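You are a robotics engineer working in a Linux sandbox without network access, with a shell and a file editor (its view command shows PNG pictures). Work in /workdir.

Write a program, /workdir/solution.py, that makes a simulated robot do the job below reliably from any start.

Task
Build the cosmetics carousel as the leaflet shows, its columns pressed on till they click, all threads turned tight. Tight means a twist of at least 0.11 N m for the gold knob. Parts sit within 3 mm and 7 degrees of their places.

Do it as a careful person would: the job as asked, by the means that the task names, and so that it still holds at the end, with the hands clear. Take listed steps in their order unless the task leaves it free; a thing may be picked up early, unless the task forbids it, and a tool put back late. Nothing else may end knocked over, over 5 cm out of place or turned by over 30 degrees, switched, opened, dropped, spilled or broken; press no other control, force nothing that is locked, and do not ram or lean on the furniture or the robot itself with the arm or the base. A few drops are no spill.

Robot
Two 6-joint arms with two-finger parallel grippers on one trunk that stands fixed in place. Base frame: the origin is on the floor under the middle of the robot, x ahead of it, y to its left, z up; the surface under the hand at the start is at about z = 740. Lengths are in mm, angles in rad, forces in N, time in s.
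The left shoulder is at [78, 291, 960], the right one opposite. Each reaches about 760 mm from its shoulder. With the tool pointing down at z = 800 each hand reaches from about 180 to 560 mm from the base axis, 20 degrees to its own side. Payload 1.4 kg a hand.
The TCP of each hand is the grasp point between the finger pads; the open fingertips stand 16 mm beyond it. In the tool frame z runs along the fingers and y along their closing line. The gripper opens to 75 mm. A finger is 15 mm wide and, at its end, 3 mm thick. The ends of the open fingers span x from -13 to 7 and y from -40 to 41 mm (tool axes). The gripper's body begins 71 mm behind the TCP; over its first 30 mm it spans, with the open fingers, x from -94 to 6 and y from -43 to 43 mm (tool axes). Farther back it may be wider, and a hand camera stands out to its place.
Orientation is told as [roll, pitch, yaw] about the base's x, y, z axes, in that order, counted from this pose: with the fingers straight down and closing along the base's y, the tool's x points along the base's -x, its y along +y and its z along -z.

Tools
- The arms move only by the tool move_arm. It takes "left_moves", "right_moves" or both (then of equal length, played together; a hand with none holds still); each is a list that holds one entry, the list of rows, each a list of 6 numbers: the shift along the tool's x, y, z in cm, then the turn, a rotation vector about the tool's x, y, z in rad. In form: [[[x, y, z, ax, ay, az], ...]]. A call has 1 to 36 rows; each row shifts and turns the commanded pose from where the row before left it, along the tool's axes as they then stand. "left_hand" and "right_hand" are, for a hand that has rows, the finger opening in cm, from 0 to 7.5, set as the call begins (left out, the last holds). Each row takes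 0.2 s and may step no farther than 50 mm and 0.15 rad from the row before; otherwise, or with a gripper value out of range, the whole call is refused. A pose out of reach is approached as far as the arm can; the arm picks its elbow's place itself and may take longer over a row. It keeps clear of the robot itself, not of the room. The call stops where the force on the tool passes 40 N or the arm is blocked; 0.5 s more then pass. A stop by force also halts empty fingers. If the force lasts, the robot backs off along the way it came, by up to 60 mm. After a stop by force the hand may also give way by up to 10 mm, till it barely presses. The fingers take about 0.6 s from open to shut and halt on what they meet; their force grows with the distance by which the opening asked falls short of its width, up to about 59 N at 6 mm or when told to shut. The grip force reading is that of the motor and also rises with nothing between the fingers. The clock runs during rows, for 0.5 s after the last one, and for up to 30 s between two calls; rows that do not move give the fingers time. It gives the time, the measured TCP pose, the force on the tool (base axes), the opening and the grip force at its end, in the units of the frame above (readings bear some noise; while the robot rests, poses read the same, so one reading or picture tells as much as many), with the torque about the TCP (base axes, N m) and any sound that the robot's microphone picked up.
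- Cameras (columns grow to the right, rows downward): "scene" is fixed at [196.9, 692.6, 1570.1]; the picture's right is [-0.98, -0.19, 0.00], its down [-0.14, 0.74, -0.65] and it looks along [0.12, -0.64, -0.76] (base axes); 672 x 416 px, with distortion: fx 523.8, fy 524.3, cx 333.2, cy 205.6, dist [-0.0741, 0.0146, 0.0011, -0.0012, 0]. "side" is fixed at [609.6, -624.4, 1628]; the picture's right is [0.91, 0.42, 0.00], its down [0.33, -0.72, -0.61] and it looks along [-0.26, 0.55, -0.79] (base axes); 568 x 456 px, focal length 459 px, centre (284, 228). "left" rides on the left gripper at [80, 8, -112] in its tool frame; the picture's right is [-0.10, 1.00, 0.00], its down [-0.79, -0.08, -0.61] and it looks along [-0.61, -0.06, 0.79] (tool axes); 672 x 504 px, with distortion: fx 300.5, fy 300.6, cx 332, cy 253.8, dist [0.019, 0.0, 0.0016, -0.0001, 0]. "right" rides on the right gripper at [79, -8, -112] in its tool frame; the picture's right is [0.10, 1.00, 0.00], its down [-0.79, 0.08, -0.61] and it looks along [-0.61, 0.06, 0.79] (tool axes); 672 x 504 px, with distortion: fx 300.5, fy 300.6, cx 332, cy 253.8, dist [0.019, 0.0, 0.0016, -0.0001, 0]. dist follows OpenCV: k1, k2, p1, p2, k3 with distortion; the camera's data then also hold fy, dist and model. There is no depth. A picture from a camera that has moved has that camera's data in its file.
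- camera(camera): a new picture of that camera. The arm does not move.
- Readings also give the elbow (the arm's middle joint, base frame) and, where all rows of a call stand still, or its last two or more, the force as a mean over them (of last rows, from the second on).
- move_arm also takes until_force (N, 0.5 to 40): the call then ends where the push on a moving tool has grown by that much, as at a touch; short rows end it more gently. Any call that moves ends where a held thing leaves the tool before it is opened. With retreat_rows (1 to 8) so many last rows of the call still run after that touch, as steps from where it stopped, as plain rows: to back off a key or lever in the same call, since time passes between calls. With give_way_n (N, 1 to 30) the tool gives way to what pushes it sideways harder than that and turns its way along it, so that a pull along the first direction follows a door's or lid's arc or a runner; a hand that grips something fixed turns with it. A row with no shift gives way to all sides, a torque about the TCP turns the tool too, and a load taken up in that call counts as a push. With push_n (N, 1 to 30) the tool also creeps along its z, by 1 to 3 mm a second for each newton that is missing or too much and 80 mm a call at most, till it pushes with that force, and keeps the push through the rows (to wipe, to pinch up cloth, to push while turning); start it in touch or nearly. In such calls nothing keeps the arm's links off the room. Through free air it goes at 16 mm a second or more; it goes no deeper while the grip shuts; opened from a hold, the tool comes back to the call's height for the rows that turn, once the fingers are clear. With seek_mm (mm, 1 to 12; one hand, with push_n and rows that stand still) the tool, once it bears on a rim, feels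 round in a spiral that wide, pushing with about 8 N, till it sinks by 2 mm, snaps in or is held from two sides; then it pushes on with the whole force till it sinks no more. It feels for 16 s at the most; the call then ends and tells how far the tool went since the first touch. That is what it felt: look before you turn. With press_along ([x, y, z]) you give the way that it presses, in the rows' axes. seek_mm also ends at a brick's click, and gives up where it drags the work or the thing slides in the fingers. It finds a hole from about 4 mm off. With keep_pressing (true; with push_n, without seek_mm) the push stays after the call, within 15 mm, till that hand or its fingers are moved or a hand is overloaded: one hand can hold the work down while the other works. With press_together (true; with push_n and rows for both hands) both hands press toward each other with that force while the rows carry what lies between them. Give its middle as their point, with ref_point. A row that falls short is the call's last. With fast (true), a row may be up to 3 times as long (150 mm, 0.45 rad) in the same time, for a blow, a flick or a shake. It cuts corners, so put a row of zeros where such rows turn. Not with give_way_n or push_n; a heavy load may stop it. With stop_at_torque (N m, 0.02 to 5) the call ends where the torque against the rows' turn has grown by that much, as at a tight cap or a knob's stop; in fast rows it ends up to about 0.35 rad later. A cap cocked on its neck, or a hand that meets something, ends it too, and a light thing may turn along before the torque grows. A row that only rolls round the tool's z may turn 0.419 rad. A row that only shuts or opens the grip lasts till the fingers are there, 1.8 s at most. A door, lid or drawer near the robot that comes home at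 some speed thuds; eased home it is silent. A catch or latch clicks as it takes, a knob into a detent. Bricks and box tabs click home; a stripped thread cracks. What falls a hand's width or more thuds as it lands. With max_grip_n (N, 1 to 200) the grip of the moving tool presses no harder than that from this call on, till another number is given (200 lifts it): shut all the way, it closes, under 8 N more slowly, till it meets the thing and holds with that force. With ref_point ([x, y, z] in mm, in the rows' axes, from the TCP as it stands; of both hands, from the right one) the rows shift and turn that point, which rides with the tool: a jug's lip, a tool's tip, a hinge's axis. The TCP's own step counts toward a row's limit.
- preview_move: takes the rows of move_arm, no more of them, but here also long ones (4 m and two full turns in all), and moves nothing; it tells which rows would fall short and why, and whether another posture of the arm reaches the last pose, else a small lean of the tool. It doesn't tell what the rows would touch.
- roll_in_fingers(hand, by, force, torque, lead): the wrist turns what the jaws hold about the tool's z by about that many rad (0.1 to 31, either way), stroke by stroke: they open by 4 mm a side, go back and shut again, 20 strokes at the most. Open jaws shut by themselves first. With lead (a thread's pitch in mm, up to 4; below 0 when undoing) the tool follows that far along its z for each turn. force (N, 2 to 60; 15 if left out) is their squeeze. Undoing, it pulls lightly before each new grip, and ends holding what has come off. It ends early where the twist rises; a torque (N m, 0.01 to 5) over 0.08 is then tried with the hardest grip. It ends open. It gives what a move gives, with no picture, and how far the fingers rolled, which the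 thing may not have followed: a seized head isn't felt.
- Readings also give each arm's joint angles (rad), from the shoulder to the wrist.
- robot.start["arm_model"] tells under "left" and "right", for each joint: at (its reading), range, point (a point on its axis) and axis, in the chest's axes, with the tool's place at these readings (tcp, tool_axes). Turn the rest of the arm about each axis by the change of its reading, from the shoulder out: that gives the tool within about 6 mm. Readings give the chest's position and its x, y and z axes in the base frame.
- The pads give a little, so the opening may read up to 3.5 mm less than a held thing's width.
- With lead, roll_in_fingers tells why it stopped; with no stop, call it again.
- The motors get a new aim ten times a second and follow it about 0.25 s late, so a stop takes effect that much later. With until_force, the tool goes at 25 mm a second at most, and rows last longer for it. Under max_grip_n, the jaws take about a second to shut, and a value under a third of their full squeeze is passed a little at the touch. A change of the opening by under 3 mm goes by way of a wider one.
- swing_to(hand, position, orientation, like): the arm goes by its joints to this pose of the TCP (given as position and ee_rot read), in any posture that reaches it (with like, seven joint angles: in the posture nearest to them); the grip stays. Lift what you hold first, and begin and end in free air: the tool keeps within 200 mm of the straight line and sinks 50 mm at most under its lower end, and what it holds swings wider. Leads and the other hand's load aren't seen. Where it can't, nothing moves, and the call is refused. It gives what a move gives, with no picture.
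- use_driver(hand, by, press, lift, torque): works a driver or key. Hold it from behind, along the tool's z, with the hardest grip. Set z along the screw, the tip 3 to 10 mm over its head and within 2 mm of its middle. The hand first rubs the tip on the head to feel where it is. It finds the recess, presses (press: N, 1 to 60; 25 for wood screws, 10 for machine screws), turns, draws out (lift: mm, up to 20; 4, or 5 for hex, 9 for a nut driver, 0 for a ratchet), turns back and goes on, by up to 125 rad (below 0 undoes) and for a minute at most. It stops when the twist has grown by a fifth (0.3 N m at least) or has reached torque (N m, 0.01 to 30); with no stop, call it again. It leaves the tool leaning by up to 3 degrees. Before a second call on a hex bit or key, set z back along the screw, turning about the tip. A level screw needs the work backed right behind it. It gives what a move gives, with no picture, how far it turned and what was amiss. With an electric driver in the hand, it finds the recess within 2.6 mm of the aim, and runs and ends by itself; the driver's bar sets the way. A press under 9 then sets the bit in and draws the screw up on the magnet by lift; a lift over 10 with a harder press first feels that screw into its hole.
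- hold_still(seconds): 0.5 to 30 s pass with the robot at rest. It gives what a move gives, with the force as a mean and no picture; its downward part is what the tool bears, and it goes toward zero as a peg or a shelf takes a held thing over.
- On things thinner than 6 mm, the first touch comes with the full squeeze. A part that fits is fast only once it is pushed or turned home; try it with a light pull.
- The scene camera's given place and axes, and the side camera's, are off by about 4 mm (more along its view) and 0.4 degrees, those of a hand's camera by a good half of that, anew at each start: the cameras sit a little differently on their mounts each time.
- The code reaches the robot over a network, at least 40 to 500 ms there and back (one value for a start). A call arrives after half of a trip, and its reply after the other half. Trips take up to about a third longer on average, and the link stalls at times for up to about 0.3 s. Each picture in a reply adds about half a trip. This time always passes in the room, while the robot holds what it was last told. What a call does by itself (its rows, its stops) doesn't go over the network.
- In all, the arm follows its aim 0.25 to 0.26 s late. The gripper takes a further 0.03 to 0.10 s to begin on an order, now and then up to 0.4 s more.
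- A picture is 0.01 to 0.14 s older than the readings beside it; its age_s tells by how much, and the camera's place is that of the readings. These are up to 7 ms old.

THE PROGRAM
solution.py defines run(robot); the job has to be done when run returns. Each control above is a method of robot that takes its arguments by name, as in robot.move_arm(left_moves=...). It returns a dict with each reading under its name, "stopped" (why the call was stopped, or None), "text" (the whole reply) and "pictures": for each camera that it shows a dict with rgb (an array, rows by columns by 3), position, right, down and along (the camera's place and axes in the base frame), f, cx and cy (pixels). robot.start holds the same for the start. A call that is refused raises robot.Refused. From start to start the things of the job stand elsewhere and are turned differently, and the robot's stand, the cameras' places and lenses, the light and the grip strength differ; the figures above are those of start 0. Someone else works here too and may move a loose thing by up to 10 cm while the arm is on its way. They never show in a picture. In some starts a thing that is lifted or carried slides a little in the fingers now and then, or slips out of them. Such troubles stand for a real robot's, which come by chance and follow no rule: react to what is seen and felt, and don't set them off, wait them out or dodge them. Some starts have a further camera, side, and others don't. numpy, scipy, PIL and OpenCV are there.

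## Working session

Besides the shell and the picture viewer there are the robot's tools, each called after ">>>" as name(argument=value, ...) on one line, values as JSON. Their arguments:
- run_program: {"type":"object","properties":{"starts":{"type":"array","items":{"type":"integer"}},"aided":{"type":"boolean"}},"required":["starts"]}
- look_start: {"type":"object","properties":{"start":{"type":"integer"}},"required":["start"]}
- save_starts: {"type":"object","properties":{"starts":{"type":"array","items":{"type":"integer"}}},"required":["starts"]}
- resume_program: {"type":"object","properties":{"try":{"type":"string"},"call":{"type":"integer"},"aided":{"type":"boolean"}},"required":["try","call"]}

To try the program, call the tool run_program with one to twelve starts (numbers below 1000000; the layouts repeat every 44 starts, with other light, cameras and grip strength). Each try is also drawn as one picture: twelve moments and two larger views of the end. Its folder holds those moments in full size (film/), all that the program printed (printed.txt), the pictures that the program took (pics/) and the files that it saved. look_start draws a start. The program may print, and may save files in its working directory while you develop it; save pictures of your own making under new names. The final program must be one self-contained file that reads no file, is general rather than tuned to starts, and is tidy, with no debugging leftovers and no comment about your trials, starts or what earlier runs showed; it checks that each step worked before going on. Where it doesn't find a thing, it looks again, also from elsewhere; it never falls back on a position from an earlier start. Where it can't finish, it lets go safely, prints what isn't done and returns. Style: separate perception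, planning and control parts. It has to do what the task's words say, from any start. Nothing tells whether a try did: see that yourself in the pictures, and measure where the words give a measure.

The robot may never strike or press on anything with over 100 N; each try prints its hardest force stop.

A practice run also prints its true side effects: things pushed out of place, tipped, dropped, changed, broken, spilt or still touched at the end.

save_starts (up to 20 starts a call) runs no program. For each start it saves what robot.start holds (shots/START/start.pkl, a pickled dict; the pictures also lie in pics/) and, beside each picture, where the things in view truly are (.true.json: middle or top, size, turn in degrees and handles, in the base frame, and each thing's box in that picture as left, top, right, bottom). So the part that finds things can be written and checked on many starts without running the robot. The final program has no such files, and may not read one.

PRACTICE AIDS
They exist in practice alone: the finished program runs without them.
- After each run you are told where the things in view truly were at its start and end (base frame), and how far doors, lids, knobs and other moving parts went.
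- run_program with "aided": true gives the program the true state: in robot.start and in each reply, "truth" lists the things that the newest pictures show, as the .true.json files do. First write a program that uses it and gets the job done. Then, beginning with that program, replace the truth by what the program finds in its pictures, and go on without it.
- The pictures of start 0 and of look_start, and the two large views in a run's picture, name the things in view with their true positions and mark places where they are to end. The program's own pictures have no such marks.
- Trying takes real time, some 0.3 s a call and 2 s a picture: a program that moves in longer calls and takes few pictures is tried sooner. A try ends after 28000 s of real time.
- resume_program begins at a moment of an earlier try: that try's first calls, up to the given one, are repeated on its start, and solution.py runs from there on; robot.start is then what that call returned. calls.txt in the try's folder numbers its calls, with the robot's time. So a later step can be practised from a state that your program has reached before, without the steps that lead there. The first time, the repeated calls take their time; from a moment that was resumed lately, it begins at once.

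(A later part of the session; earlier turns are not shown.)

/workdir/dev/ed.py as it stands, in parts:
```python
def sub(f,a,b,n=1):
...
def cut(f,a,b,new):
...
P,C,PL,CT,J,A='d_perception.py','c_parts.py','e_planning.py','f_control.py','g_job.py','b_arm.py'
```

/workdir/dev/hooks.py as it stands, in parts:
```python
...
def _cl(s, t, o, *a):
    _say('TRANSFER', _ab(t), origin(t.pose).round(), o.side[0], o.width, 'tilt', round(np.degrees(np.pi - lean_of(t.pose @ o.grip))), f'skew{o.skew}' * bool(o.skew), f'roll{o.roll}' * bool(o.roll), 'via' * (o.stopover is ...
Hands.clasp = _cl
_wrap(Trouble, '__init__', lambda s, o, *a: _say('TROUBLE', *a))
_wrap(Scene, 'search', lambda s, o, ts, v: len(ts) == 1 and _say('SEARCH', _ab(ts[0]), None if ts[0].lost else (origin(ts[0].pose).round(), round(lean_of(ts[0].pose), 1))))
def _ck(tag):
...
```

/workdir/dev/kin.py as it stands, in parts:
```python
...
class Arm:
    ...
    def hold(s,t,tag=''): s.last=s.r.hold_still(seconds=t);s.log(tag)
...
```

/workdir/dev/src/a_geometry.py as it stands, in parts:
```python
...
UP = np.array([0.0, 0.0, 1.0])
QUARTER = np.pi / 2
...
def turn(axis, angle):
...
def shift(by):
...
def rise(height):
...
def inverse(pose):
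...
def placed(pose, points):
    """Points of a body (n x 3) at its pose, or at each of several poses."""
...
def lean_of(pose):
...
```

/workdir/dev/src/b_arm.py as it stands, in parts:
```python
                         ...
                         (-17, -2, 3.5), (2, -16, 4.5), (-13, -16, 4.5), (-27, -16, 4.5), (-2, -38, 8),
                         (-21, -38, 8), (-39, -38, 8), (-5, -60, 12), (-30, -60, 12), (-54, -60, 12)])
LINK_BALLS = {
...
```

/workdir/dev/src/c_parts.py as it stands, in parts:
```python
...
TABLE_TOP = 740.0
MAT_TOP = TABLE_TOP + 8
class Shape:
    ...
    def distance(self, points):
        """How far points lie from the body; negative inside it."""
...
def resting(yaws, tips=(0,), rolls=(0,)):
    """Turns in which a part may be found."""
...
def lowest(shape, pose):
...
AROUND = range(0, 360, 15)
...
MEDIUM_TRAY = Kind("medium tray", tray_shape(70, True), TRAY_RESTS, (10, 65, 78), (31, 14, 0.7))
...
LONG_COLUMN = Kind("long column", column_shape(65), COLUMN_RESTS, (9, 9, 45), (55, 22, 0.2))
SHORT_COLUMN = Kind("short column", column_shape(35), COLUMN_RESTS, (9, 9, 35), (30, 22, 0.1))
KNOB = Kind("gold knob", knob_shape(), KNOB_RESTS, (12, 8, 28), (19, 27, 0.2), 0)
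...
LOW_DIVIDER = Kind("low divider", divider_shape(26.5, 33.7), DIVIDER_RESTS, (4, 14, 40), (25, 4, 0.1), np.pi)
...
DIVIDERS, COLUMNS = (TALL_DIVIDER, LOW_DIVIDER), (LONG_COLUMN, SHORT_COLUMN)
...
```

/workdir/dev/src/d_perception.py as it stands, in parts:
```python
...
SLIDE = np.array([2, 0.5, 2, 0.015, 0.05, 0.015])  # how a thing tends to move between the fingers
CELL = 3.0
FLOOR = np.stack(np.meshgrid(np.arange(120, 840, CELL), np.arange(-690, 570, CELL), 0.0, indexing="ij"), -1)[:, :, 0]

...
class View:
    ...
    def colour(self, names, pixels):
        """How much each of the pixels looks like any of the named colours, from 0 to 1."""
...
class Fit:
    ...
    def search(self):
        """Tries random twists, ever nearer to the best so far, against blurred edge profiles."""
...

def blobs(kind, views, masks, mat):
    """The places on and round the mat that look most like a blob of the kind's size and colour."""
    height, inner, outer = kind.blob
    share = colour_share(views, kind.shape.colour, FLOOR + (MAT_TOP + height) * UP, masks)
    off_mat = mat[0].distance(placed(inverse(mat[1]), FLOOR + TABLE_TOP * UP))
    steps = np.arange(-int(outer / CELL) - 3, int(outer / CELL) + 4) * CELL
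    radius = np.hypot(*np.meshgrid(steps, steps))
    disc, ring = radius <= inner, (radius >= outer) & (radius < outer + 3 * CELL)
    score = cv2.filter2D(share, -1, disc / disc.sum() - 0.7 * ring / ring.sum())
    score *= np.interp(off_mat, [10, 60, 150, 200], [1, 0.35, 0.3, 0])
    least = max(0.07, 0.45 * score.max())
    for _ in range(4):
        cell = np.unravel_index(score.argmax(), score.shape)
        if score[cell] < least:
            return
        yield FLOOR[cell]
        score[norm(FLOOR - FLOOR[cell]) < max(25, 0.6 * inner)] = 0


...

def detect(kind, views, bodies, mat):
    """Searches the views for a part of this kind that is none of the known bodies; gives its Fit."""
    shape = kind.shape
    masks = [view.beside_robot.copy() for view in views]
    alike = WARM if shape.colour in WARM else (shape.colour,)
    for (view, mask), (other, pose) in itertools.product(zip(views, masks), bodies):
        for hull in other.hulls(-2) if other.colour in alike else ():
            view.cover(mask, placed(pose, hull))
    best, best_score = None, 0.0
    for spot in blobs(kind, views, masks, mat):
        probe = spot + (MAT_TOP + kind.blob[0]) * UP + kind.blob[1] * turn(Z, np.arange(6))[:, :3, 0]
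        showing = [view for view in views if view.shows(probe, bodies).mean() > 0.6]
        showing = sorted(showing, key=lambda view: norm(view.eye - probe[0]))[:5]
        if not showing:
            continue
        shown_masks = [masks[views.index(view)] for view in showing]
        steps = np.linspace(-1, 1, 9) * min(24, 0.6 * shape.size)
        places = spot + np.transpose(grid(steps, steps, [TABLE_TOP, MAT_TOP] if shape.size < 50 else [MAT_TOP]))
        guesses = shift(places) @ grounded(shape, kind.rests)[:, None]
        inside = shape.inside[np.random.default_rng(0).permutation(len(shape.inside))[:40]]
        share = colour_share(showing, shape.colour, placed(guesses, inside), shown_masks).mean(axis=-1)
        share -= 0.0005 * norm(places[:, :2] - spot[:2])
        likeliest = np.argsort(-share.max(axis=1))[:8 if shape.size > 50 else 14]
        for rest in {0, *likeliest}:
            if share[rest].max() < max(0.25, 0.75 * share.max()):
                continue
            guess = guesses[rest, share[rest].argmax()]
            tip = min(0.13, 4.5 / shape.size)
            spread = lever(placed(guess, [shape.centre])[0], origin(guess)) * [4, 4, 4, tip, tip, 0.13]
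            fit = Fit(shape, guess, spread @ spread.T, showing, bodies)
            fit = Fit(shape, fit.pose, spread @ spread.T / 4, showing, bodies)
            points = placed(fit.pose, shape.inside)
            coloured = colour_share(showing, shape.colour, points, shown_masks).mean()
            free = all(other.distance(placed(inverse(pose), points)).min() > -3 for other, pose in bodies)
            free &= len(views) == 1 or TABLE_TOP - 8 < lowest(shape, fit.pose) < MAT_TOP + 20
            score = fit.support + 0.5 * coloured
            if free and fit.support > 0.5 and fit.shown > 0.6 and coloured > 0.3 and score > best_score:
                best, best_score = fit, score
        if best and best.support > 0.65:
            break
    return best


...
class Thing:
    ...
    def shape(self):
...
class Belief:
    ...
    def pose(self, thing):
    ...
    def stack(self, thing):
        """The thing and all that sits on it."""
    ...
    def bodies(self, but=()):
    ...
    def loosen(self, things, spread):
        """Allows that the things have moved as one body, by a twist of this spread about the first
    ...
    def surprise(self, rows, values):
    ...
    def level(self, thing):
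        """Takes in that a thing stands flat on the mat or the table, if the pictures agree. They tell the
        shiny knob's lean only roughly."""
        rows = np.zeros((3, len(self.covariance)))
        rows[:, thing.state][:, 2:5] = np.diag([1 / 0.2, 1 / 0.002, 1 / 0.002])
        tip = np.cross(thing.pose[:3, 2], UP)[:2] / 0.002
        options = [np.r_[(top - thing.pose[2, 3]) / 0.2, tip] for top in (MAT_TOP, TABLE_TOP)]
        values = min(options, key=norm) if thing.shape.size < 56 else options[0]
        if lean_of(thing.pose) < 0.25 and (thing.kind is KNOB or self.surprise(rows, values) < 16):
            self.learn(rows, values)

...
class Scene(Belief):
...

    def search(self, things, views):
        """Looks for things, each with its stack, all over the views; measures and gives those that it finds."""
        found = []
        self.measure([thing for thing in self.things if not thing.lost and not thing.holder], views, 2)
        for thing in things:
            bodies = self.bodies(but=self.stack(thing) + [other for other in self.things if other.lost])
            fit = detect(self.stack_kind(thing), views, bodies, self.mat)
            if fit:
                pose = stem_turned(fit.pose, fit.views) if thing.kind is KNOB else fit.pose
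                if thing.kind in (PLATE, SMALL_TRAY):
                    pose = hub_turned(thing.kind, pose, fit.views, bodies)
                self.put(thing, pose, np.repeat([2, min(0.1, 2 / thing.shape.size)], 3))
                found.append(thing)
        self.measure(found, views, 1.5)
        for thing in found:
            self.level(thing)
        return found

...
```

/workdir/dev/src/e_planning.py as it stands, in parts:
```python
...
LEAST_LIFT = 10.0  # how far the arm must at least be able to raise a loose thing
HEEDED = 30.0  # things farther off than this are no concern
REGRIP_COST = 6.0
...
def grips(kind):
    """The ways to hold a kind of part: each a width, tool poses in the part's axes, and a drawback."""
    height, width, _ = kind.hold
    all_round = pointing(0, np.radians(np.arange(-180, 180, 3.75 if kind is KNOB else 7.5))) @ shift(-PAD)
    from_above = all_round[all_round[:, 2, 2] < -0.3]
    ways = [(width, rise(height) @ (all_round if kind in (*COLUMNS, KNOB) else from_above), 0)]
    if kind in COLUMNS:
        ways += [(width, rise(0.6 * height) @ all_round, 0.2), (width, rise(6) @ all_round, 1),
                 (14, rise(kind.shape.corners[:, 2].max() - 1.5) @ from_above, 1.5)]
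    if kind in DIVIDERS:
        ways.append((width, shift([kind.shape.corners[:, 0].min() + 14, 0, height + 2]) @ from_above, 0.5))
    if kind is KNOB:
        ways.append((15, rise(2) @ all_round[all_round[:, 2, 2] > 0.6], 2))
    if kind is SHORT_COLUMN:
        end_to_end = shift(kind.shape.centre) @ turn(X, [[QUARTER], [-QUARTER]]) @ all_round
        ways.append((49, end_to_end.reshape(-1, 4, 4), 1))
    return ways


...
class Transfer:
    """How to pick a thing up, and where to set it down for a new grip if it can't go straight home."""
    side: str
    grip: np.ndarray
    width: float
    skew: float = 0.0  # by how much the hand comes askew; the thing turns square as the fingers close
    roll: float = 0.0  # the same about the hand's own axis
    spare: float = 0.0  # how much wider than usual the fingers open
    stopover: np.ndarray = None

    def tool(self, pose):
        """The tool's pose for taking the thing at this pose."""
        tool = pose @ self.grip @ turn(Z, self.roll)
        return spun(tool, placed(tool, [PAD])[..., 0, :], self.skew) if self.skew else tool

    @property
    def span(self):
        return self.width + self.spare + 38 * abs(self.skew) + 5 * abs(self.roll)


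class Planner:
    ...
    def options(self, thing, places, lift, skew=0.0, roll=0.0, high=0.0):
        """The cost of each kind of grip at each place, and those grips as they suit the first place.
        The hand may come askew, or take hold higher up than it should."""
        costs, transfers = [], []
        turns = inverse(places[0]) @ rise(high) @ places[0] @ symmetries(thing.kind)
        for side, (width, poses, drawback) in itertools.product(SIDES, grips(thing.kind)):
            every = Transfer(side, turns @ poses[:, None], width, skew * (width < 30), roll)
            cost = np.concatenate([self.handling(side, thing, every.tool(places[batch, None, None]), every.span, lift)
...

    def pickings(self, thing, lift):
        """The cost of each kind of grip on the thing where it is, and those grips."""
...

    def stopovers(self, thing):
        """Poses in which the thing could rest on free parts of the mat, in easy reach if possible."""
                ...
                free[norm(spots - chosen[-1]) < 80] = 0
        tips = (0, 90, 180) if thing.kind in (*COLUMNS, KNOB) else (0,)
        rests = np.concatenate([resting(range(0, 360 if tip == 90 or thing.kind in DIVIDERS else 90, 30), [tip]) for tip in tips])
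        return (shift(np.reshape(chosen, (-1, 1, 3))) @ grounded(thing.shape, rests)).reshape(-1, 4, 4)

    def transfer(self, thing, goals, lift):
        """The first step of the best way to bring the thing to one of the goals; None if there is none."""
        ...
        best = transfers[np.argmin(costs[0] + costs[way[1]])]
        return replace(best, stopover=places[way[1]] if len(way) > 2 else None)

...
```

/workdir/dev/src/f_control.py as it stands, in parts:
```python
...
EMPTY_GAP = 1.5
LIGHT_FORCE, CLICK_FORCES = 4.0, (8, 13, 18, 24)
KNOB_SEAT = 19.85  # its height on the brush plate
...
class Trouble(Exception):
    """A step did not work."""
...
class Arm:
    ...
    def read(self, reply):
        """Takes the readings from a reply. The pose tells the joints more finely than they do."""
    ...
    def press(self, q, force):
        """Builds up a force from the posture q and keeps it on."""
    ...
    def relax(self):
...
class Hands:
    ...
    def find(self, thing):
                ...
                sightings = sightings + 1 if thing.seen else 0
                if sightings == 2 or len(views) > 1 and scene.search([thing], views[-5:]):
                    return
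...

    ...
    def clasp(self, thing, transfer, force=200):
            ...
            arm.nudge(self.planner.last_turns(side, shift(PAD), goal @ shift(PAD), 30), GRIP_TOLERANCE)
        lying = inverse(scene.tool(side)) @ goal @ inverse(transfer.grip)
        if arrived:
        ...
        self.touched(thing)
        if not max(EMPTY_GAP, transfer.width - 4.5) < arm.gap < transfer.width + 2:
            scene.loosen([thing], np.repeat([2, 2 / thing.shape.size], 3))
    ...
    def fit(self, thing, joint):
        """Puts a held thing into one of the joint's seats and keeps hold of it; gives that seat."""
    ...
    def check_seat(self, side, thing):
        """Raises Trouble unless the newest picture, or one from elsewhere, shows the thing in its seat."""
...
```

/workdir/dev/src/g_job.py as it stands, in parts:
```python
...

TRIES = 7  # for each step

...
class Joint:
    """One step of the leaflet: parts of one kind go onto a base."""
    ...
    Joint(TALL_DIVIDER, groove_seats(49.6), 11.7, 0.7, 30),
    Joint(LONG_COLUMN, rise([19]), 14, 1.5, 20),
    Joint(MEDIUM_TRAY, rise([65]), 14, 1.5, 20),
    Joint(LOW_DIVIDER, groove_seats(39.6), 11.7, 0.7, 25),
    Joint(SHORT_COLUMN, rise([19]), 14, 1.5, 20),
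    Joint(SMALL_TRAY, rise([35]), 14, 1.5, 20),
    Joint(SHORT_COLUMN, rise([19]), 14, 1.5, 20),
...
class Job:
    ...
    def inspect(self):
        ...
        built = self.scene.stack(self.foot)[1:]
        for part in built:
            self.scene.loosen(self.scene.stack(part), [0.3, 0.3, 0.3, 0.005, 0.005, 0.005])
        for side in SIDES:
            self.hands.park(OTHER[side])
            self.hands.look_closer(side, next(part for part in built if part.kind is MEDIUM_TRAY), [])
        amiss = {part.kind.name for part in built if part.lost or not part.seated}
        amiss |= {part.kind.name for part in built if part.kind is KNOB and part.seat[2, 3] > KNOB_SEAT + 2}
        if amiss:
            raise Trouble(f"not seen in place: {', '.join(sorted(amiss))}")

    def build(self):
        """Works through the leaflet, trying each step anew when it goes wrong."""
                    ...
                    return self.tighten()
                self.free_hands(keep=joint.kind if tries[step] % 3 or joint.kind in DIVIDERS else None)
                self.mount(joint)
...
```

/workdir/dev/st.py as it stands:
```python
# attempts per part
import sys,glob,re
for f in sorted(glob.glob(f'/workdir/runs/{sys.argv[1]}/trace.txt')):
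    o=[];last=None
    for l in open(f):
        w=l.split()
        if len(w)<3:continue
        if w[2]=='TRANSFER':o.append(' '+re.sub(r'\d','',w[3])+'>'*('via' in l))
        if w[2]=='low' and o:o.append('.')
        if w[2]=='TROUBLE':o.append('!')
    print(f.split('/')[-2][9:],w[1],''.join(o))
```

```bash
cd /workdir; for f in runs/0*/trace.txt; do awk -v f=$f '/TRANSFER/{t=$0; n++} /left the tool|has slipped|SLIDE/{if($3!="TROUBLE" || $0 ~ /slipped/) print substr(f,6,14), "#" n, substr(t,1,60), "=>", substr($0,1,70)}' $f; done | cut -c1-170; ls -d runs/0* | wc -l; python dev/st.py '01[5-8]_*' | cut -c1-200
```

```text
015_start44/tr #16 395 758s TRANSFER bp3 [ 321. -360.  749.] r 24 tilt 15   => 404 774s   REPLY {'heard': 'thud'} stopped in row 15 (right hand): the
015_start44/tr #20 472 903s TRANSFER gk19 [377. -17. 999.] r 27 tilt 38   => 611 1257s   REPLY {} stopped in row 25 (right hand): the held thing le
015_start44/tr #22 631 1285s TRANSFER gk19 [377. -19. 992.] r 27 tilt 30   => 649 1327s   REPLY {} stopped in row 25 (right hand): the held thing le
015_start44/tr #24 669 1359s TRANSFER gk19 [377. -20. 992.] r 27 tilt 30   => 679 1382s   REPLY {} stopped in row 26 (right hand): the held thing le
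015_start44/tr #26 698 1411s TRANSFER gk19 [378. -20. 992.] r 27 tilt 30   => 708 1435s   REPLY {} stopped in row 26 (right hand): the held thing le
015_start44/tr #28 732 1470s TRANSFER gk19 [377. -20. 992.] r 27 tilt 30   => 743 1496s   REPLY {'heard': 'pop'} stopped in row 28 (right hand): the
015_start44/tr #30 760 1520s TRANSFER gk19 [376. -19. 992.] r 27 tilt 30   => 774 1547s   REPLY {'heard': 'snap'} stopped in row 25 (right hand): th
015_start44/tr #32 789 1572s TRANSFER gk19 [377. -19. 992.] r 27 tilt 30   => 807 1615s   REPLY {'heard': 'snap'} stopped in row 25 (right hand): th
015_start45/tr #19 474 941s TRANSFER gk19 [416.   5. 999.] r 27 tilt 38   => 623 1320s   REPLY {'heard': 'pop'} stopped in row 29 (right hand): the
015_start45/tr #21 641 1356s TRANSFER gk19 [416.   1. 992.] l 27 tilt 38   => 652 1381s   REPLY {'heard': 'snap'} stopped in row 25 (left hand): the
015_start45/tr #23 669 1409s TRANSFER gk19 [417.  -0. 993.] l 27 tilt 38   => 679 1434s   REPLY {} stopped in row 27 (left hand): the held thing lef
015_start45/tr #25 697 1464s TRANSFER gk19 [417.   1. 992.] l 27 tilt 38   => 708 1489s   REPLY {} stopped in row 25 (left hand): the held thing lef
015_start45/tr #27 725 1517s TRANSFER gk19 [416.   1. 992.] l 27 tilt 38   => 735 1541s   REPLY {'heard': 'pop'} stopped in row 25 (left hand): the 
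015_start46/tr #21 506 1121s TRANSFER gk19 [ 481. -107.  998.] r 27 tilt 38   => 637 1507s   REPLY {'heard': 'pop'} stopped in row 30 (right hand): the
015_start46/tr #24 657 1543s TRANSFER gk19 [ 480. -106.  991.] r 27 tilt 38   => 676 1594s   REPLY {'heard': 'pop, snap'} stopped in row 24 (right hand
015_start47/tr #7 166 364s TRANSFER td7 [229.  53. 752.] l 4 tilt 8   => 174 378s TROUBLE the tall divider has slipped
015_start48/tr #19 479 876s TRANSFER gk19 [ 480. -179.  999.] r 27 tilt 38   => 617 1235s   REPLY {} stopped in row 21 (right hand): the held thing le
015_start48/tr #22 633 1259s TRANSFER gk19 [ 480. -179.  993.] r 27 tilt 38   => 644 1284s   REPLY {'heard': 'pop, snap'} stopped in row 25 (right hand
015_start48/tr #24 660 1307s TRANSFER gk19 [ 470. -173.  993.] r 27 tilt 38   => 674 1334s   REPLY {'heard': 'snap'} stopped in row 16 (right hand): th
015_start48/tr #26 690 1356s TRANSFER gk19 [ 479. -181.  991.] r 27 tilt 38   => 700 1379s   REPLY {'heard': 'pop, pop'} stopped in row 27 (right hand)
015_start48/tr #28 718 1405s TRANSFER gk19 [ 481. -182.  991.] r 27 tilt 23   => 782 1541s   REPLY {'heard': 'snap, snap'} stopped in row 22 (right han
015_start48/tr #30 800 1565s TRANSFER gk19 [ 471. -179.  993.] r 27 tilt 38   => 814 1594s   REPLY {'heard': 'pop, pop'} stopped in row 28 (right hand)
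015_start50/tr #19 530 992s TRANSFER gk19 [ 466. -103.  999.] r 27 tilt 38   => 675 1354s   REPLY {'heard': 'pop, pop'} stopped in row 27 (right hand)
015_start50/tr #21 692 1379s TRANSFER gk19 [ 465. -103.  992.] r 27 tilt 38   => 710 1422s   REPLY {'heard': 'snap, snap, pop'} stopped in row 25 (righ
015_start50/tr #27 738 1462s TRANSFER gk19 [ 467. -105.  991.] r 27 tilt 38   => 755 1503s   REPLY {} stopped in row 24 (right hand): the held thing le
015_start52/tr #16 532 920s TRANSFER st14 [324.  65. 748.] r 14 tilt 15   => 542 938s   REPLY {} stopped in row 10 (right hand): the held thing lef
015_start52/tr #22 657 1163s TRANSFER gk19 [ 463. -198.  999.] r 27 tilt 38   => 782 1510s   REPLY {} stopped in row 25 (right hand): the held thing le
015_start52/tr #24 805 1546s TRANSFER gk19 [ 462. -197.  991.] r 27 tilt 30   => 815 1570s   REPLY {} stopped in row 23 (right hand): the held thing le
015_start52/tr #26 832 1596s TRANSFER gk19 [ 462. -197.  992.] r 27 tilt 38   => 843 1620s   REPLY {'heard': 'pop'} stopped in row 23 (right hand): the
015_start52/tr #28 859 1642s TRANSFER gk19 [ 477. -196.  993.] r 27 tilt 30   => 874 1672s   REPLY {'heard': 'snap, snap'} stopped in row 26 (right han
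015_start52/tr #30 890 1696s TRANSFER gk19 [ 464. -198.  992.] r 27 tilt 38   => 902 1721s   REPLY {'heard': 'pop'} stopped in row 24 (right hand): the
015_start52/tr #32 919 1745s TRANSFER gk19 [ 463. -196.  992.] r 27 tilt 38   => 929 1768s   REPLY {'heard': 'snap, pop'} stopped in row 25 (right hand
015_start53/tr #20 444 894s TRANSFER gk19 [ 374. -159.  999.] r 27 tilt 30   => 582 1266s   REPLY {'heard': 'pop, pop'} stopped in row 24 (right hand)
015_start53/tr #22 599 1291s TRANSFER gk19 [ 364. -157.  992.] r 27 tilt 38   => 614 1321s   REPLY {'heard': 'snap'} stopped in row 26 (right hand): th
015_start53/tr #26 640 1362s TRANSFER gk19 [ 373. -159.  992.] r 27 tilt 30   => 658 1407s   REPLY {'heard': 'pop'} stopped in row 26 (right hand): the
015_start53/tr #28 674 1432s TRANSFER gk19 [ 373. -159.  992.] r 27 tilt 38   => 691 1477s   REPLY {'heard': 'snap'} stopped in row 27 (right hand): th
015_start53/tr #30 709 1505s TRANSFER gk19 [ 373. -160.  992.] r 27 tilt 38   => 726 1549s   REPLY {'heard': 'snap, pop'} stopped in row 25 (right hand
015_start65/tr #10 258 542s TRANSFER ld11 [ 291. -107.  752.] r 4 tilt 15   => 269 566s TROUBLE the low divider has slipped
015_start65/tr #10 258 542s TRANSFER ld11 [ 291. -107.  752.] r 4 tilt 15   => 274 575s TROUBLE the low divider has slipped
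015_start65/tr #10 258 542s TRANSFER ld11 [ 291. -107.  752.] r 4 tilt 15   => 279 583s TROUBLE the low divider has slipped
015_start65/tr #10 258 542s TRANSFER ld11 [ 291. -107.  752.] r 4 tilt 15   => 284 592s TROUBLE the low divider has slipped
015_start65/tr #10 258 542s TRANSFER ld11 [ 291. -107.  752.] r 4 tilt 15   => 289 601s TROUBLE the low divider has slipped
015_start65/tr #10 258 542s TRANSFER ld11 [ 291. -107.  752.] r 4 tilt 15   => 294 610s TROUBLE the low divider has slipped
015_start65/tr #10 258 542s TRANSFER ld11 [ 291. -107.  752.] r 4 tilt 15   => 299 619s TROUBLE the low divider has slipped
016_start4416/ #4 97 231s TRANSFER td6 [286. -30. 752.] r 4 tilt 0   => 214 421s SLIDE True
016_start4416/ #4 97 231s TRANSFER td6 [286. -30. 752.] r 4 tilt 0   => 218 430s SLIDE False
016_start4416/ #4 97 231s TRANSFER td6 [286. -30. 752.] r 4 tilt 0   => 219 430s SLIDE True
016_start4437/ #14 440 904s TRANSFER sc17 [ 670. -139.  750.] r 22 tilt 43  via => 450 929s   REPLY {} stopped in row 36 (right hand): the held thing lef
017_start8814/ #9 261 611s TRANSFER ld13 [ 244. -174.  752.] r 4 tilt 15    => 271 632s SLIDE False
017_start8814/ #9 261 611s TRANSFER ld13 [ 244. -174.  752.] r 4 tilt 15    => 333 757s SLIDE True
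017_start8814/ #11 418 909s TRANSFER ld11 [ 244. -242.  751.] r 4 tilt 1    => 468 1002s SLIDE False
017_start8814/ #11 418 909s TRANSFER ld11 [ 244. -242.  751.] r 4 tilt 1    => 470 1002s SLIDE False
017_start8814/ #11 418 909s TRANSFER ld11 [ 244. -242.  751.] r 4 tilt 1    => 477 1014s SLIDE False
017_start8814/ #11 418 909s TRANSFER ld11 [ 244. -242.  751.] r 4 tilt 1    => 489 1057s SLIDE False
017_start8816/ #16 460 940s TRANSFER sc18 [279. 171. 759.] l 22 tilt 29    => 469 958s   REPLY {} stopped in row 14 (left hand): the held thing left
018_start13222 #4 73 170s TRANSFER gk19 [ 755. -119.  748.] r 27 tilt 56  roll => 84 198s SLIDE False
018_start13227 #6 366 610s TRANSFER td8 [323. 186. 752.] l 4 tilt 15    => 387 646s SLIDE True
018_start13227 #6 366 610s TRANSFER td8 [323. 186. 752.] l 4 tilt 15    => 391 654s SLIDE False
018_start13227 #6 366 610s TRANSFER td8 [323. 186. 752.] l 4 tilt 15    => 398 664s SLIDE False
018_start13227 #13 617 1036s TRANSFER ld13 [ 323. -128.  751.] l 4 tilt 22    => 636 1084s SLIDE True
018_start13227 #20 794 1389s TRANSFER gk19 [452.  21. 997.] l 27 tilt 38    => 937 1770s   REPLY {} stopped in row 22 (left hand): the held thing lef
018_start13227 #22 955 1812s TRANSFER gk19 [454.  21. 998.] l 27 tilt 38    => 966 1838s   REPLY {} stopped in row 23 (left hand): the held thing lef
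018_start13227 #25 988 1880s TRANSFER gk19 [456.  19. 998.] l 27 tilt 38    => 998 1904s   REPLY {'heard': 'pop'} stopped in row 21 (left hand): the 
018_start13227 #27 1017 1940s TRANSFER gk19 [455.  22. 998.] l 27 tilt 38    => 1031 1969s   REPLY {} stopped in row 20 (left hand): the held thing le
018_start13227 #29 1049 2004s TRANSFER gk19 [446.  23. 999.] r 27 tilt 45    => 1059 2029s   REPLY {'heard': 'snap, pop'} stopped in row 23 (right han
018_start13227 #31 1076 2064s TRANSFER gk19 [454.  20. 999.] l 27 tilt 38    => 1087 2089s   REPLY {'heard': 'pop, snap'} stopped in row 20 (left hand
021_start17625 #2 51 158s TRANSFER lt1 [441. 217. 748.] l 14 tilt 15    => 59 173s SLIDE False
021_start17625 #2 51 158s TRANSFER lt1 [441. 217. 748.] l 14 tilt 15    => 59 173s TROUBLE the large tray has slipped
021_start17625 #2 51 158s TRANSFER lt1 [441. 217. 748.] l 14 tilt 15    => 60 181s   REPLY {} stopped (left hand): the held thing left the tool; 
021_start17641 #11 317 626s TRANSFER gk19 [519. -29. 999.] r 27 tilt 45    => 490 1051s   REPLY {} stopped in row 7 (right hand): the held thing lef
84
44 1621s  gr lt td td td td lc mt ld ld ld ld sc st sc bp! bp gk td gk! td gk! td gk! td gk! td gk! td gk! td gk!!
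45 1620s  gr lt td td td td lc mt ld ld ld ld sc st sc bp gk td gk! td gk! td gk! td gk! td gk! td gk! td!!
46 1962s  gr lc> sc> lt td td td td lc mt ld ld ld ld sc st sc bp gk td gk! td! td gk! td gk! td gk!!!!!!!!!
47 433s  gr sc> sc> lt td td td! td! td! td! td! td! td!!
48 1605s  gr lt td td td td lc mt ld ld ld ld sc st sc bp gk td gk! td! td gk! td gk! td gk! td gk! td gk!!
49 506s  gr lt td td td td lc! lc! lc! lc! lc! lc! lc!!
50 1513s  gr lt td td td td lc mt ld ld ld ld sc st sc! bp gk td gk! td gk! td! td! td! td! td gk!!
51 815s  gr lt td td td td lc mt ld ld ld ld sc st sc bp gk! gk! gk! gk! gk! gk! gk!!
52 1803s  gr lc> sc> lt td td td td! lc mt ld ld ld ld sc st! st sc bp gk td gk! td gk! td gk! td gk! td gk! td gk! td gk!!
53 1560s  gr lt td td td td lc ld> mt ld ld ld ld sc st sc bp gk td gk! td gk! td! td! td gk! td gk! td gk!!
54 514s  gr lt td td td td lc! lc! lc! lc! lc! lc! lc!!
65 639s  gr lt td td td td lc mt ld ld!!!!!!!!
4411 878s  gr lt td td td td lc mt ld ld ld ld sc st sc bp!!!!!!!!
4412 1298s  gr sc> lt td td td td lc mt ld ld ld ld sc st sc! sc bp gk td gk
4413 1265s  gr sc> lt td td td td lc mt ld ld ld ld sc! sc st sc bp gk td gk
4416 1126s  gr lt td td!!!!! td td td!!!!!!!!
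4417 1375s  gr lt! lt td td td td lc mt ld ld ld ld sc st sc bp gk td gk
4418 1319s  gr sc> lt td td td td lc mt ld ld ld ld sc! sc st sc bp gk td gk
4419 1298s  gr lc> lt td td td td lc mt ld ld ld ld sc st sc bp gk td gk
4420 1142s  gr lt td td td td lc mt ld ld ld ld sc st sc bp gk td gk
4422 291s  gr sc>!!!!!!!!
4437 1392s  gr lt td td td td lc mt! ld ld ld ld sc> sc>! sc st sc bp gk td gk
4438 1539s  gr lt td td td! td lc mt ld ld mt ld!! ld sc st sc>
4439 1158s  gr lt td td td td lc mt ld ld mt ld ld sc> sc st! st! sc>! st! st! st! st! st! st!!
8811 193s  gr. lt
8814 1659s  gr. lt. td. td. td. td. lc. mt. ld!. ld. ld.!. ld. sc. st. sc. bp! bp! sc bp. gk. td gk
8816 1513s  gr. lt. td. td. td. td. lc. mt. ld. ld. ld. ld. sc. st. sc> sc! sc.. bp. gk> gk.. td gk
8822 217s  gr! gr. sc>
8823 1507s  gr. lc> lt. td. td. td. td. lc. mt. ld. ld. ld. ld. sc. st. sc. bp. gk. td gk
8824 1582s  gr.. lt. td. td. td. td. lc. mt. ld. ld. ld. ld. sc. st! st. sc. bp. gk>! gk.. td gk
8826 175s  gr. sc>
8829 250s  gr. lc> lt. td
8832 1682s  gr! gr! gr. sc> lt. td. td. td. td. lc. mt.. ld. ld. ld. ld. sc.. st. sc. bp. gk. td gk
8838 143s  gr.
8839 206s  gr. lt.
8841 171s  gr. lt
13211 1611s  gr. lt. td. td. td. td. lc. mt. ld. ld. ld. ld. sc. st. sc. bp. gk> gk. td gk
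13215 1608s  gr. lt. td. td. td. td. lc. mt. ld. ld. ld. ld. sc. st. sc. bp. gk. td gk!
13222 1879s  gr! gr. sc> gk> lc> lt> lt. td. td. lt td. td. lc. mt. ld. ld. mt ld. ld. sc. st. sc. bp. gk. td gk! td gk! td gk! td gk! td! td! td!!
13225 620s  gr. lt. td. td. td. td. lc. mt. ld! ld! ld! ld! ld! ld! ld!!
13226 1556s  gr. sc> lt. td. td. td. td. lc.. mt. ld. ld. ld. ld. sc. st. sc. sc bp. gk. td gk
13227 2101s  gr. lt. td. td......!... td. td.! td. lc. mt. ld. ld. ld. ld. sc. st. sc. bp. gk. td gk! td gk! td! td gk! td gk! td gk! td gk!!
13228 1562s  gr. lt. td. td. td. td. lc. mt. ld. ld. ld. ld. sc. st. sc. bp. gk. td gk!
13229 1584s  gr. lc> lt. td. td. td. td. lc. mt. ld. ld. ld. ld. sc! sc! sc! sc! sc! sc! sc. st. sc. bp. gk. td gk!
13234 1688s  gr. lc> sc> lt. td. td.. td. td. lc. mt. ld! ld. ld. ld. ld. sc> sc. st. sc. bp. gk. td gk
13238 749s  gr. sc>! sc> gk> lt. td. td. td. td> td.. lc.
13239 1125s  gr. lt. td. td. td. td.. lc. mt. ld. ld. mt ld. ld. sc> sc.. st.! st!!!!! sc>!!
13241 1534s  gr. lt. td. td. td. td. lc. mt. ld. ld. ld. ld. sc. st. sc!! sc.. bp. gk! gk. td gk
```

```bash
cd /workdir; cat dev/ed.py; grep -n "depth" dev/src/*.py | grep -v "^dev/src/d_"; cat dev/mockall.sh
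```

```text
def sub(f,a,b,n=1):
    p='/workdir/dev/src/'+f if '/' not in f else f
    s=open(p).read()
    assert s.count(a)>=1,(f,a[:60],'missing')
    assert n==0 or s.count(a)==n,(f,a[:60],s.count(a))
    open(p,'w').write(s.replace(a,b))
def cut(f,a,b,new):
    p='/workdir/dev/src/'+f if '/' not in f else f
    s=open(p).read();i=s.index(a);j=s.index(b,i+1) if b else len(s)
    open(p,'w').write(s[:i]+new+s[j:])
P,C,PL,CT,J,A='d_perception.py','c_parts.py','e_planning.py','f_control.py','g_job.py','b_arm.py'
dev/src/f_control.py:414:        return seat @ rise(joint.depth) @ (rise(1.5) @ turn(Y, 0.05) if near and joint.kind in DIVIDERS else np.eye(4))
dev/src/f_control.py:475:        return self.short_of(thing, joint, seat) < max(2, joint.depth - 4.5)
dev/src/f_control.py:481:        pose, index = self.planner.placing(thing, joint.base.pose @ joint.seats, joint.depth + HOVER)
dev/src/f_control.py:486:            tool = pose @ rise(joint.depth + 30) @ inverse(thing.pose)
dev/src/f_control.py:490:                                       scene.linkages[side].solve(pose @ rise(joint.depth) @ inverse(thing.pose)))
dev/src/f_control.py:502:            self.slide(side, (joint.depth + 18 - self.short_of(thing, joint, seat)) * UP, 0.15)
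dev/src/g_job.py:13:    depth: float  # how far they slide in
dev/src/g_job.py:129:        lift = joint.depth + 15
python dev/mock.py 0 3 5 10 13 16 > /tmp/m1 2>&1 & python dev/mock.py 20 21 26 37 38 39 > /tmp/m2 2>&1; wait; cat /tmp/m1 /tmp/m2 | awk '!s[$0]++' | cut -c1-250 | head -50
```

```bash
cd /workdir; cp -r dev/src dev/src021; cat > /tmp/e.py <<'E'
exec(open('/workdir/dev/ed.py').read())
# seats
sub(J,'''    Joint(LONG_COLUMN, rise([19]), 14, 1.5, 20),
    Joint(MEDIUM_TRAY, rise([65]), 14, 1.5, 20),''','''    Joint(LONG_COLUMN, rise([20]), 13, 1.5, 20),
    Joint(MEDIUM_TRAY, rise([66]), 13, 1.5, 20),''')
sub(J,'Joint(SHORT_COLUMN, rise([19]), 14,','Joint(SHORT_COLUMN, rise([20]), 13,',2)
sub(J,'rise([35]), 14,','rise([36]), 13,',2)
sub(J,'TRIES = 7 ','TRIES = 12 ')
sub(J,' or joint.kind in DIVIDERS else None',' else None')
cut(J,'        amiss = {part.kind.name for part in built if part.lost','    def build','''        for part in built:
            if part.lost or not part.seated:
                self.scene.loosen(self.scene.stack(part), [1, 1, 1, 0.02, 0.02, 0.02])
                self.hands.check_seat(side, part)
            if part.kind is KNOB and part.seat[2, 3] > KNOB_SEAT + 2:
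                raise Trouble("the gold knob has stuck above its seat")

''')
# fingers
sub(A,'''(-21, -38, 8), (-39, -38, 8), (-5, -60, 12), (-30, -60, 12), (-54, -60, 12)])''','''(-21, -38, 8), (-39, -38, 8), (-54, -42, 8), (-5, -60, 12), (-30, -60, 12),
                         (-54, -60, 12), (-74, -62, 12)])''')
# planning
cut(PL,'''    if kind in DIVIDERS:
        ways.append((width, shift(''','    if kind is KNOB:\n        ways','''    if kind in DIVIDERS:
        flat = shift([0, -FLAT_GRIP, top / 2]) @ turn(X, QUARTER)
        ways += [(width, shift([14 - end, 0, height + 2]) @ from_above, 0.5), (top, flat @ from_above[1::2], 3)]
    if kind is LOW_DIVIDER:
        ways.append((2 * end, flat @ turn(Z, QUARTER) @ from_above[1::2], 3))
''')
sub(PL,'''    height, width, _ = kind.hold
''','''    (height, width, _), (end, _, top) = kind.hold, kind.shape.corners.max(axis=0)
''')
sub(PL,'rise(kind.shape.corners[:, 2].max() - 1.5)','rise(top - 1.5)')
sub(PL,'''HEEDED = 30.0 ''','''FLAT_GRIP = 5.5  # how far above its middle the fingers take a divider that lies flat
HEEDED = 30.0 ''')
sub(PL,'''    roll: float = 0.0  # the same about the hand's own axis
''','')
sub(PL,'tool = pose @ self.grip @ turn(Z, self.roll)','tool = pose @ self.grip')
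sub(PL,' + 5 * abs(self.roll)','')
sub(PL,'Transfer(side, turns @ poses[:, None], width, skew * (width < 30), roll)','Transfer(side, turns @ poses[:, None] @ turn(Z, roll), width, skew * (width < 30))')
sub(PL,'The hand may come askew, or take','The hand may come askew, or rolled about its own axis, or take')
cut(PL,'    def pickings','    def stopovers','''    def pickings(self, thing, lift, pressed=False):
        """The cost of each kind of grip on the thing where it is, and those grips. If there is none, the
        planner is pressed to consider poorer ones."""
        skews = rolls = highs = (0,)
        if thing.kind in COLUMNS:
            skews = (0, 0.35, -0.35) + int(abs(thing.pose[2, 2]) < 0.8) * (0.7, -0.7, 1, -1)
            highs = (0, 5) if lean_of(thing.pose) > 0.8 else (0,)
        if thing.kind is KNOB:
            highs = (0, 3.5)
        if pressed and thing.kind in (KNOB, *DIVIDERS):
            rolls, highs = 0.15 * np.arange(-4, 5), (0, 2, 3.5)
        costs, transfers = zip(*(self.options(thing, thing.pose[None], lift, *variant)
                                 for variant in itertools.product(skews, rolls, highs)))
        costs = np.vstack(costs)
        if np.isinf(costs.min()) and not pressed and not thing.base:
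            return self.pickings(thing, LEAST_LIFT, pressed=True)
        return costs.min(axis=0), [transfers[best][i] for i, best in enumerate(costs.argmin(axis=0))]

''')
cut(PL,'        tips = (0, 90, 180) if thing.kind','        return (shift(np.reshape','''        rests = resting(range(0, 360 if thing.kind in DIVIDERS else 90, 30))
        if thing.kind in (*COLUMNS, KNOB):
            rests = np.r_[rests, resting(AROUND[::2], [90]), resting(range(0, 90, 30), [180])]
        if thing.kind in DIVIDERS and lean_of(self.scene.pose(thing)) > 0.5:
            rests = np.r_[rests[:6], resting(AROUND[::2], [90], [0, 90])]
''')
# control
sub(CT,'''        lying = inverse(scene.tool(side))''','''        if arrived and thing.kind in DIVIDERS and transfer.width > thing.kind.hold[1]:
            arm.press(arm.q, -LIGHT_FORCE * UP)
            arm.relax()
        lying = inverse(scene.tool(side))''')
sub(CT,'''        if not max(EMPTY_GAP, transfer.width - 4.5) < arm.gap < transfer.width + 2:''','''        any_grip_will_do = thing.kind is KNOB and transfer.stopover is not None
        if not max(EMPTY_GAP, 0 if any_grip_will_do else transfer.width - 4.5) < arm.gap < transfer.width + 2:''')
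sub(CT,'scene.search([thing], views[-5:])','scene.search([thing], views[-5:], LEVELS)')
# perception
sub(P,'CELL = 3.0\n','LEVELS = MAT_TOP + np.array([0, 36, 18, 60, 120, 178])  # where a fallen part may lie: on the mat, racks or trays\nCELL = 3.0\n')
sub(P,'''def blobs(kind, views, masks, mat):
    """The places on and round the mat that look most like a blob of the kind's size and colour."""''','''def blobs(kind, views, masks, mat, level):
    """The places at a level over and round the mat that look most like a blob of the kind's size and colour."""''')
sub(P,'FLOOR + (MAT_TOP + height) * UP','FLOOR + (level + height) * UP')
sub(P,'yield FLOOR[cell]\n','yield FLOOR[cell] + level * UP\n')
sub(P,'def detect(kind, views, bodies, mat):','''def apart(bodies, points):
    """How near the points come to any of the bodies."""
    return min(shape.distance(placed(inverse(pose), points)).min() for shape, pose in bodies)


def detect(kind, views, bodies, mat, levels=(MAT_TOP,)):''')
sub(P,'''    for spot in blobs(kind, views, masks, mat):
        probe = spot + (MAT_TOP + kind.blob[0]) * UP''','''    for spot in (spot for level in levels for spot in blobs(kind, views, masks, mat, level)):
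        probe = spot + kind.blob[0] * UP''')
sub(P,'''        if not showing:
''','''        if not showing or spot[2] > MAT_TOP and apart(bodies, [spot]) > shape.size:
''')
sub(P,'[TABLE_TOP, MAT_TOP] if shape.size < 50 else [MAT_TOP]','[TABLE_TOP - MAT_TOP, 0] if shape.size < 50 else [0]')
cut(P,'            free = all(other.distance','            score = fit.support','''            gap, bottom = apart(bodies, points), lowest(shape, fit.pose)
            borne = len(views) == 1 or bottom > TABLE_TOP - 8 and (bottom < MAT_TOP + 20 or gap < 10)
''')
sub(P,'if free and fit.support','if gap > -3 and borne and fit.support')
sub(P,'''(thing.kind is KNOB or self.surprise(rows, values) < 16):''','''(thing.kind is KNOB and thing.pose[2, 3] < MAT_TOP + 8
                                           or self.surprise(rows, values) < 16):''')
sub(P,'def search(self, things, views):','def search(self, things, views, levels=(MAT_TOP,)):')
sub(P,'views, bodies, self.mat)\n            if fit:','views, bodies, self.mat, levels)\n            if fit:')
sub('/workdir/dev/hooks.py',", f'roll{o.roll}' * bool(o.roll)",", 'incl', round(57 * (t.pose @ o.grip)[2, 1])")
sub('/workdir/dev/hooks.py',"'via' * (o.stopover is not None)","'' if o.stopover is None else f'via {o.stopover[2, :3].round(1)}'")
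sub('/workdir/dev/hooks.py',"lambda s, o, ts, v:","lambda s, o, ts, v, *a:")
sub('/workdir/dev/hooks.py',"round(lean_of(ts[0].pose), 1))))","ts[0].pose[2, :3].round(2))))")
E
python /tmp/e.py; grep -n "apart" dev/src/*.py; sed -n 1,99p dev/src/c_parts.py
```

```text
dev/src/d_perception.py:311:def apart(bodies, points):
dev/src/d_perception.py:329:        if not showing or spot[2] > MAT_TOP and apart(bodies, [spot]) > shape.size:
dev/src/d_perception.py:349:            gap, bottom = apart(bodies, points), lowest(shape, fit.pose)
dev/src/e_planning.py:142:        apart = (cdist(centres.reshape(-1, 3), others) - other_radii).min(axis=1).reshape(room.shape)
dev/src/e_planning.py:145:        return np.concatenate([np.min([room, apart - radii - berth, as_read - radii], axis=0), palm], axis=-1)
dev/src/e_planning.py:245:        apart = norm(placed(inverse(tower[1]) @ thing.pose, thing.shape.corners)[:, :2]).min()
dev/src/e_planning.py:248:        return apart < tower[0].corners[:, 0].max() + 7 or later > self.pickings(thing, 25)[0].min() + REGRIP_COST
# ======================================================================================
# The parts' model
# ======================================================================================

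TABLE_TOP = 740.0
MAT_TOP = TABLE_TOP + 8


class Shape:
    """A rigid body as samples of its edges, for seeing it, and as solids, for keeping clear of it.

    An edge sample holds its point, its direction, the normals of the two faces that meet there,
    its weight, and whether the first face is always the brighter side.
    """

    def __init__(self, colour=None):
        self.colour = colour
        self.edges = np.zeros((0, 14))
        self.boxes, self.tubes = [], []

    def line(self, start, end, face, other_face, count, weight=1.0, bright=False, copies=1):
        """Adds a straight edge, and copies of it spread evenly round the z axis."""
        start, end = np.array(start, float), np.array(end, float)
        points = start + np.outer((np.arange(count) + 1) / (count + 1), end - start)
        vectors = unit(np.array([end - start, face, other_face], float))
        for pose in turn(Z, np.arange(copies) * 2 * np.pi / copies):
            rest = np.r_[placed(pose, vectors).ravel(), weight / count, bright]
            self.edges = np.r_[self.edges, np.c_[placed(pose, points), np.tile(rest, (count, 1))]]
        return self

    def turned(self, profile, sides, weight=1.0, bright=False):
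        """Adds the edges of a square or round body. Its profile of (radius, height) points runs
        with the material on the left."""
        points = np.insert(np.array(profile, float), 1, 0, axis=1)
        faces = unit(np.cross([0, 1, 0], np.diff(points, axis=0)))
        to_corner = np.outer(points[:, 0] * np.tan(np.pi / sides), [0, 1, 0])
        count, share = (5, 1.0) if sides == 4 else (1, 6 / sides)
        for i in range(1, len(faces)):
            if np.cross(faces[i], faces[i - 1])[1] > 0:
                upper, lower = sorted(faces[i - 1:i + 1], key=lambda face: -face[2])
                self.line(points[i] - to_corner[i], points[i] + to_corner[i], upper, lower, count,
                          weight * share * (1 if upper[2] > 0.1 else 0.5),
                          bright and upper[2] > 0.9, sides)
        corners = points + to_corner
        for i, face in enumerate(faces):
            height = points[i + 1, 2] - points[i, 2]
            if height > 7:
                beside = placed(turn(Z, 2 * np.pi / sides), [face])[0]
                self.line(corners[i], corners[i + 1], face, beside, int(2 + height / 7),
                          weight * min(1.5, height / 20), copies=sides)
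        return self

    def box(self, half_x, half_y, low, high, at=(0, 0)):
        self.boxes.append(np.array([[*at, (low + high) / 2], [half_x, half_y, (high - low) / 2]]))
        return self

    def tube(self, inner, outer, low, high):
        self.tubes.append((inner, outer, low, high))
        return self

    def join(self, other, pose):
        """Adds another shape that stands about square to this one; if it is round, on the same axis."""
        vectors = other.edges[:, 3:12].reshape(-1, 3) @ pose[:3, :3].T
        edges = np.c_[placed(pose, other.edges[:, :3]), vectors.reshape(-1, 9), other.edges[:, 12:]]
        self.edges = np.r_[self.edges, edges]
        self.boxes += [np.array([placed(pose, [centre])[0], np.abs(pose[:3, :3]).round() @ half])
                       for centre, half in other.boxes]
        self.tubes += [(inner, outer, low + pose[2, 3], high + pose[2, 3])
                       for inner, outer, low, high in other.tubes]
        return self

    def hulls(self, inset=0.0):
        """The corner points of each solid."""
        signs = np.transpose(grid([-1, 1], [-1, 1], [-1, 1]))
        hulls = [centre + signs * np.maximum(half - inset, 0) for centre, half in self.boxes]
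        for _, outer, low, high in self.tubes:
            angle, z = grid(np.arange(12) * np.pi / 6, [low + inset, high - inset])
            hulls.append(np.c_[(outer - inset) * np.cos(angle), (outer - inset) * np.sin(angle), z])
        return hulls

    def done(self):
        self.corners = np.vstack(self.hulls())
        self.centre = (self.corners.min(axis=0) + self.corners.max(axis=0)) / 2
        self.size = norm(self.corners - self.centre).max()
        self.inside = np.vstack([hull.mean(axis=0) + scale * (hull - hull.mean(axis=0))
                                 for hull in self.hulls(1.5) for scale in (1, 0.6)])
        return self

    def distance(self, points):
        """How far points lie from the body; negative inside it."""
        beyond = [np.abs(points - centre) - half for centre, half in self.boxes]
        radius, z = norm(points[..., :2]), points[..., 2]
        for inner, outer, low, high in self.tubes:
            beyond.append(np.stack([np.maximum(radius - outer, (inner or -outer) - radius),
                                    np.maximum(z - high, low - z)], axis=-1))
        return np.min([norm(np.maximum(b, 0)) + np.minimum(b.max(axis=-1), 0) for b in beyond], axis=0)

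    def hides(self, eye, points, skin=0.4):
        """Which of the points the body hides from the eye."""
```

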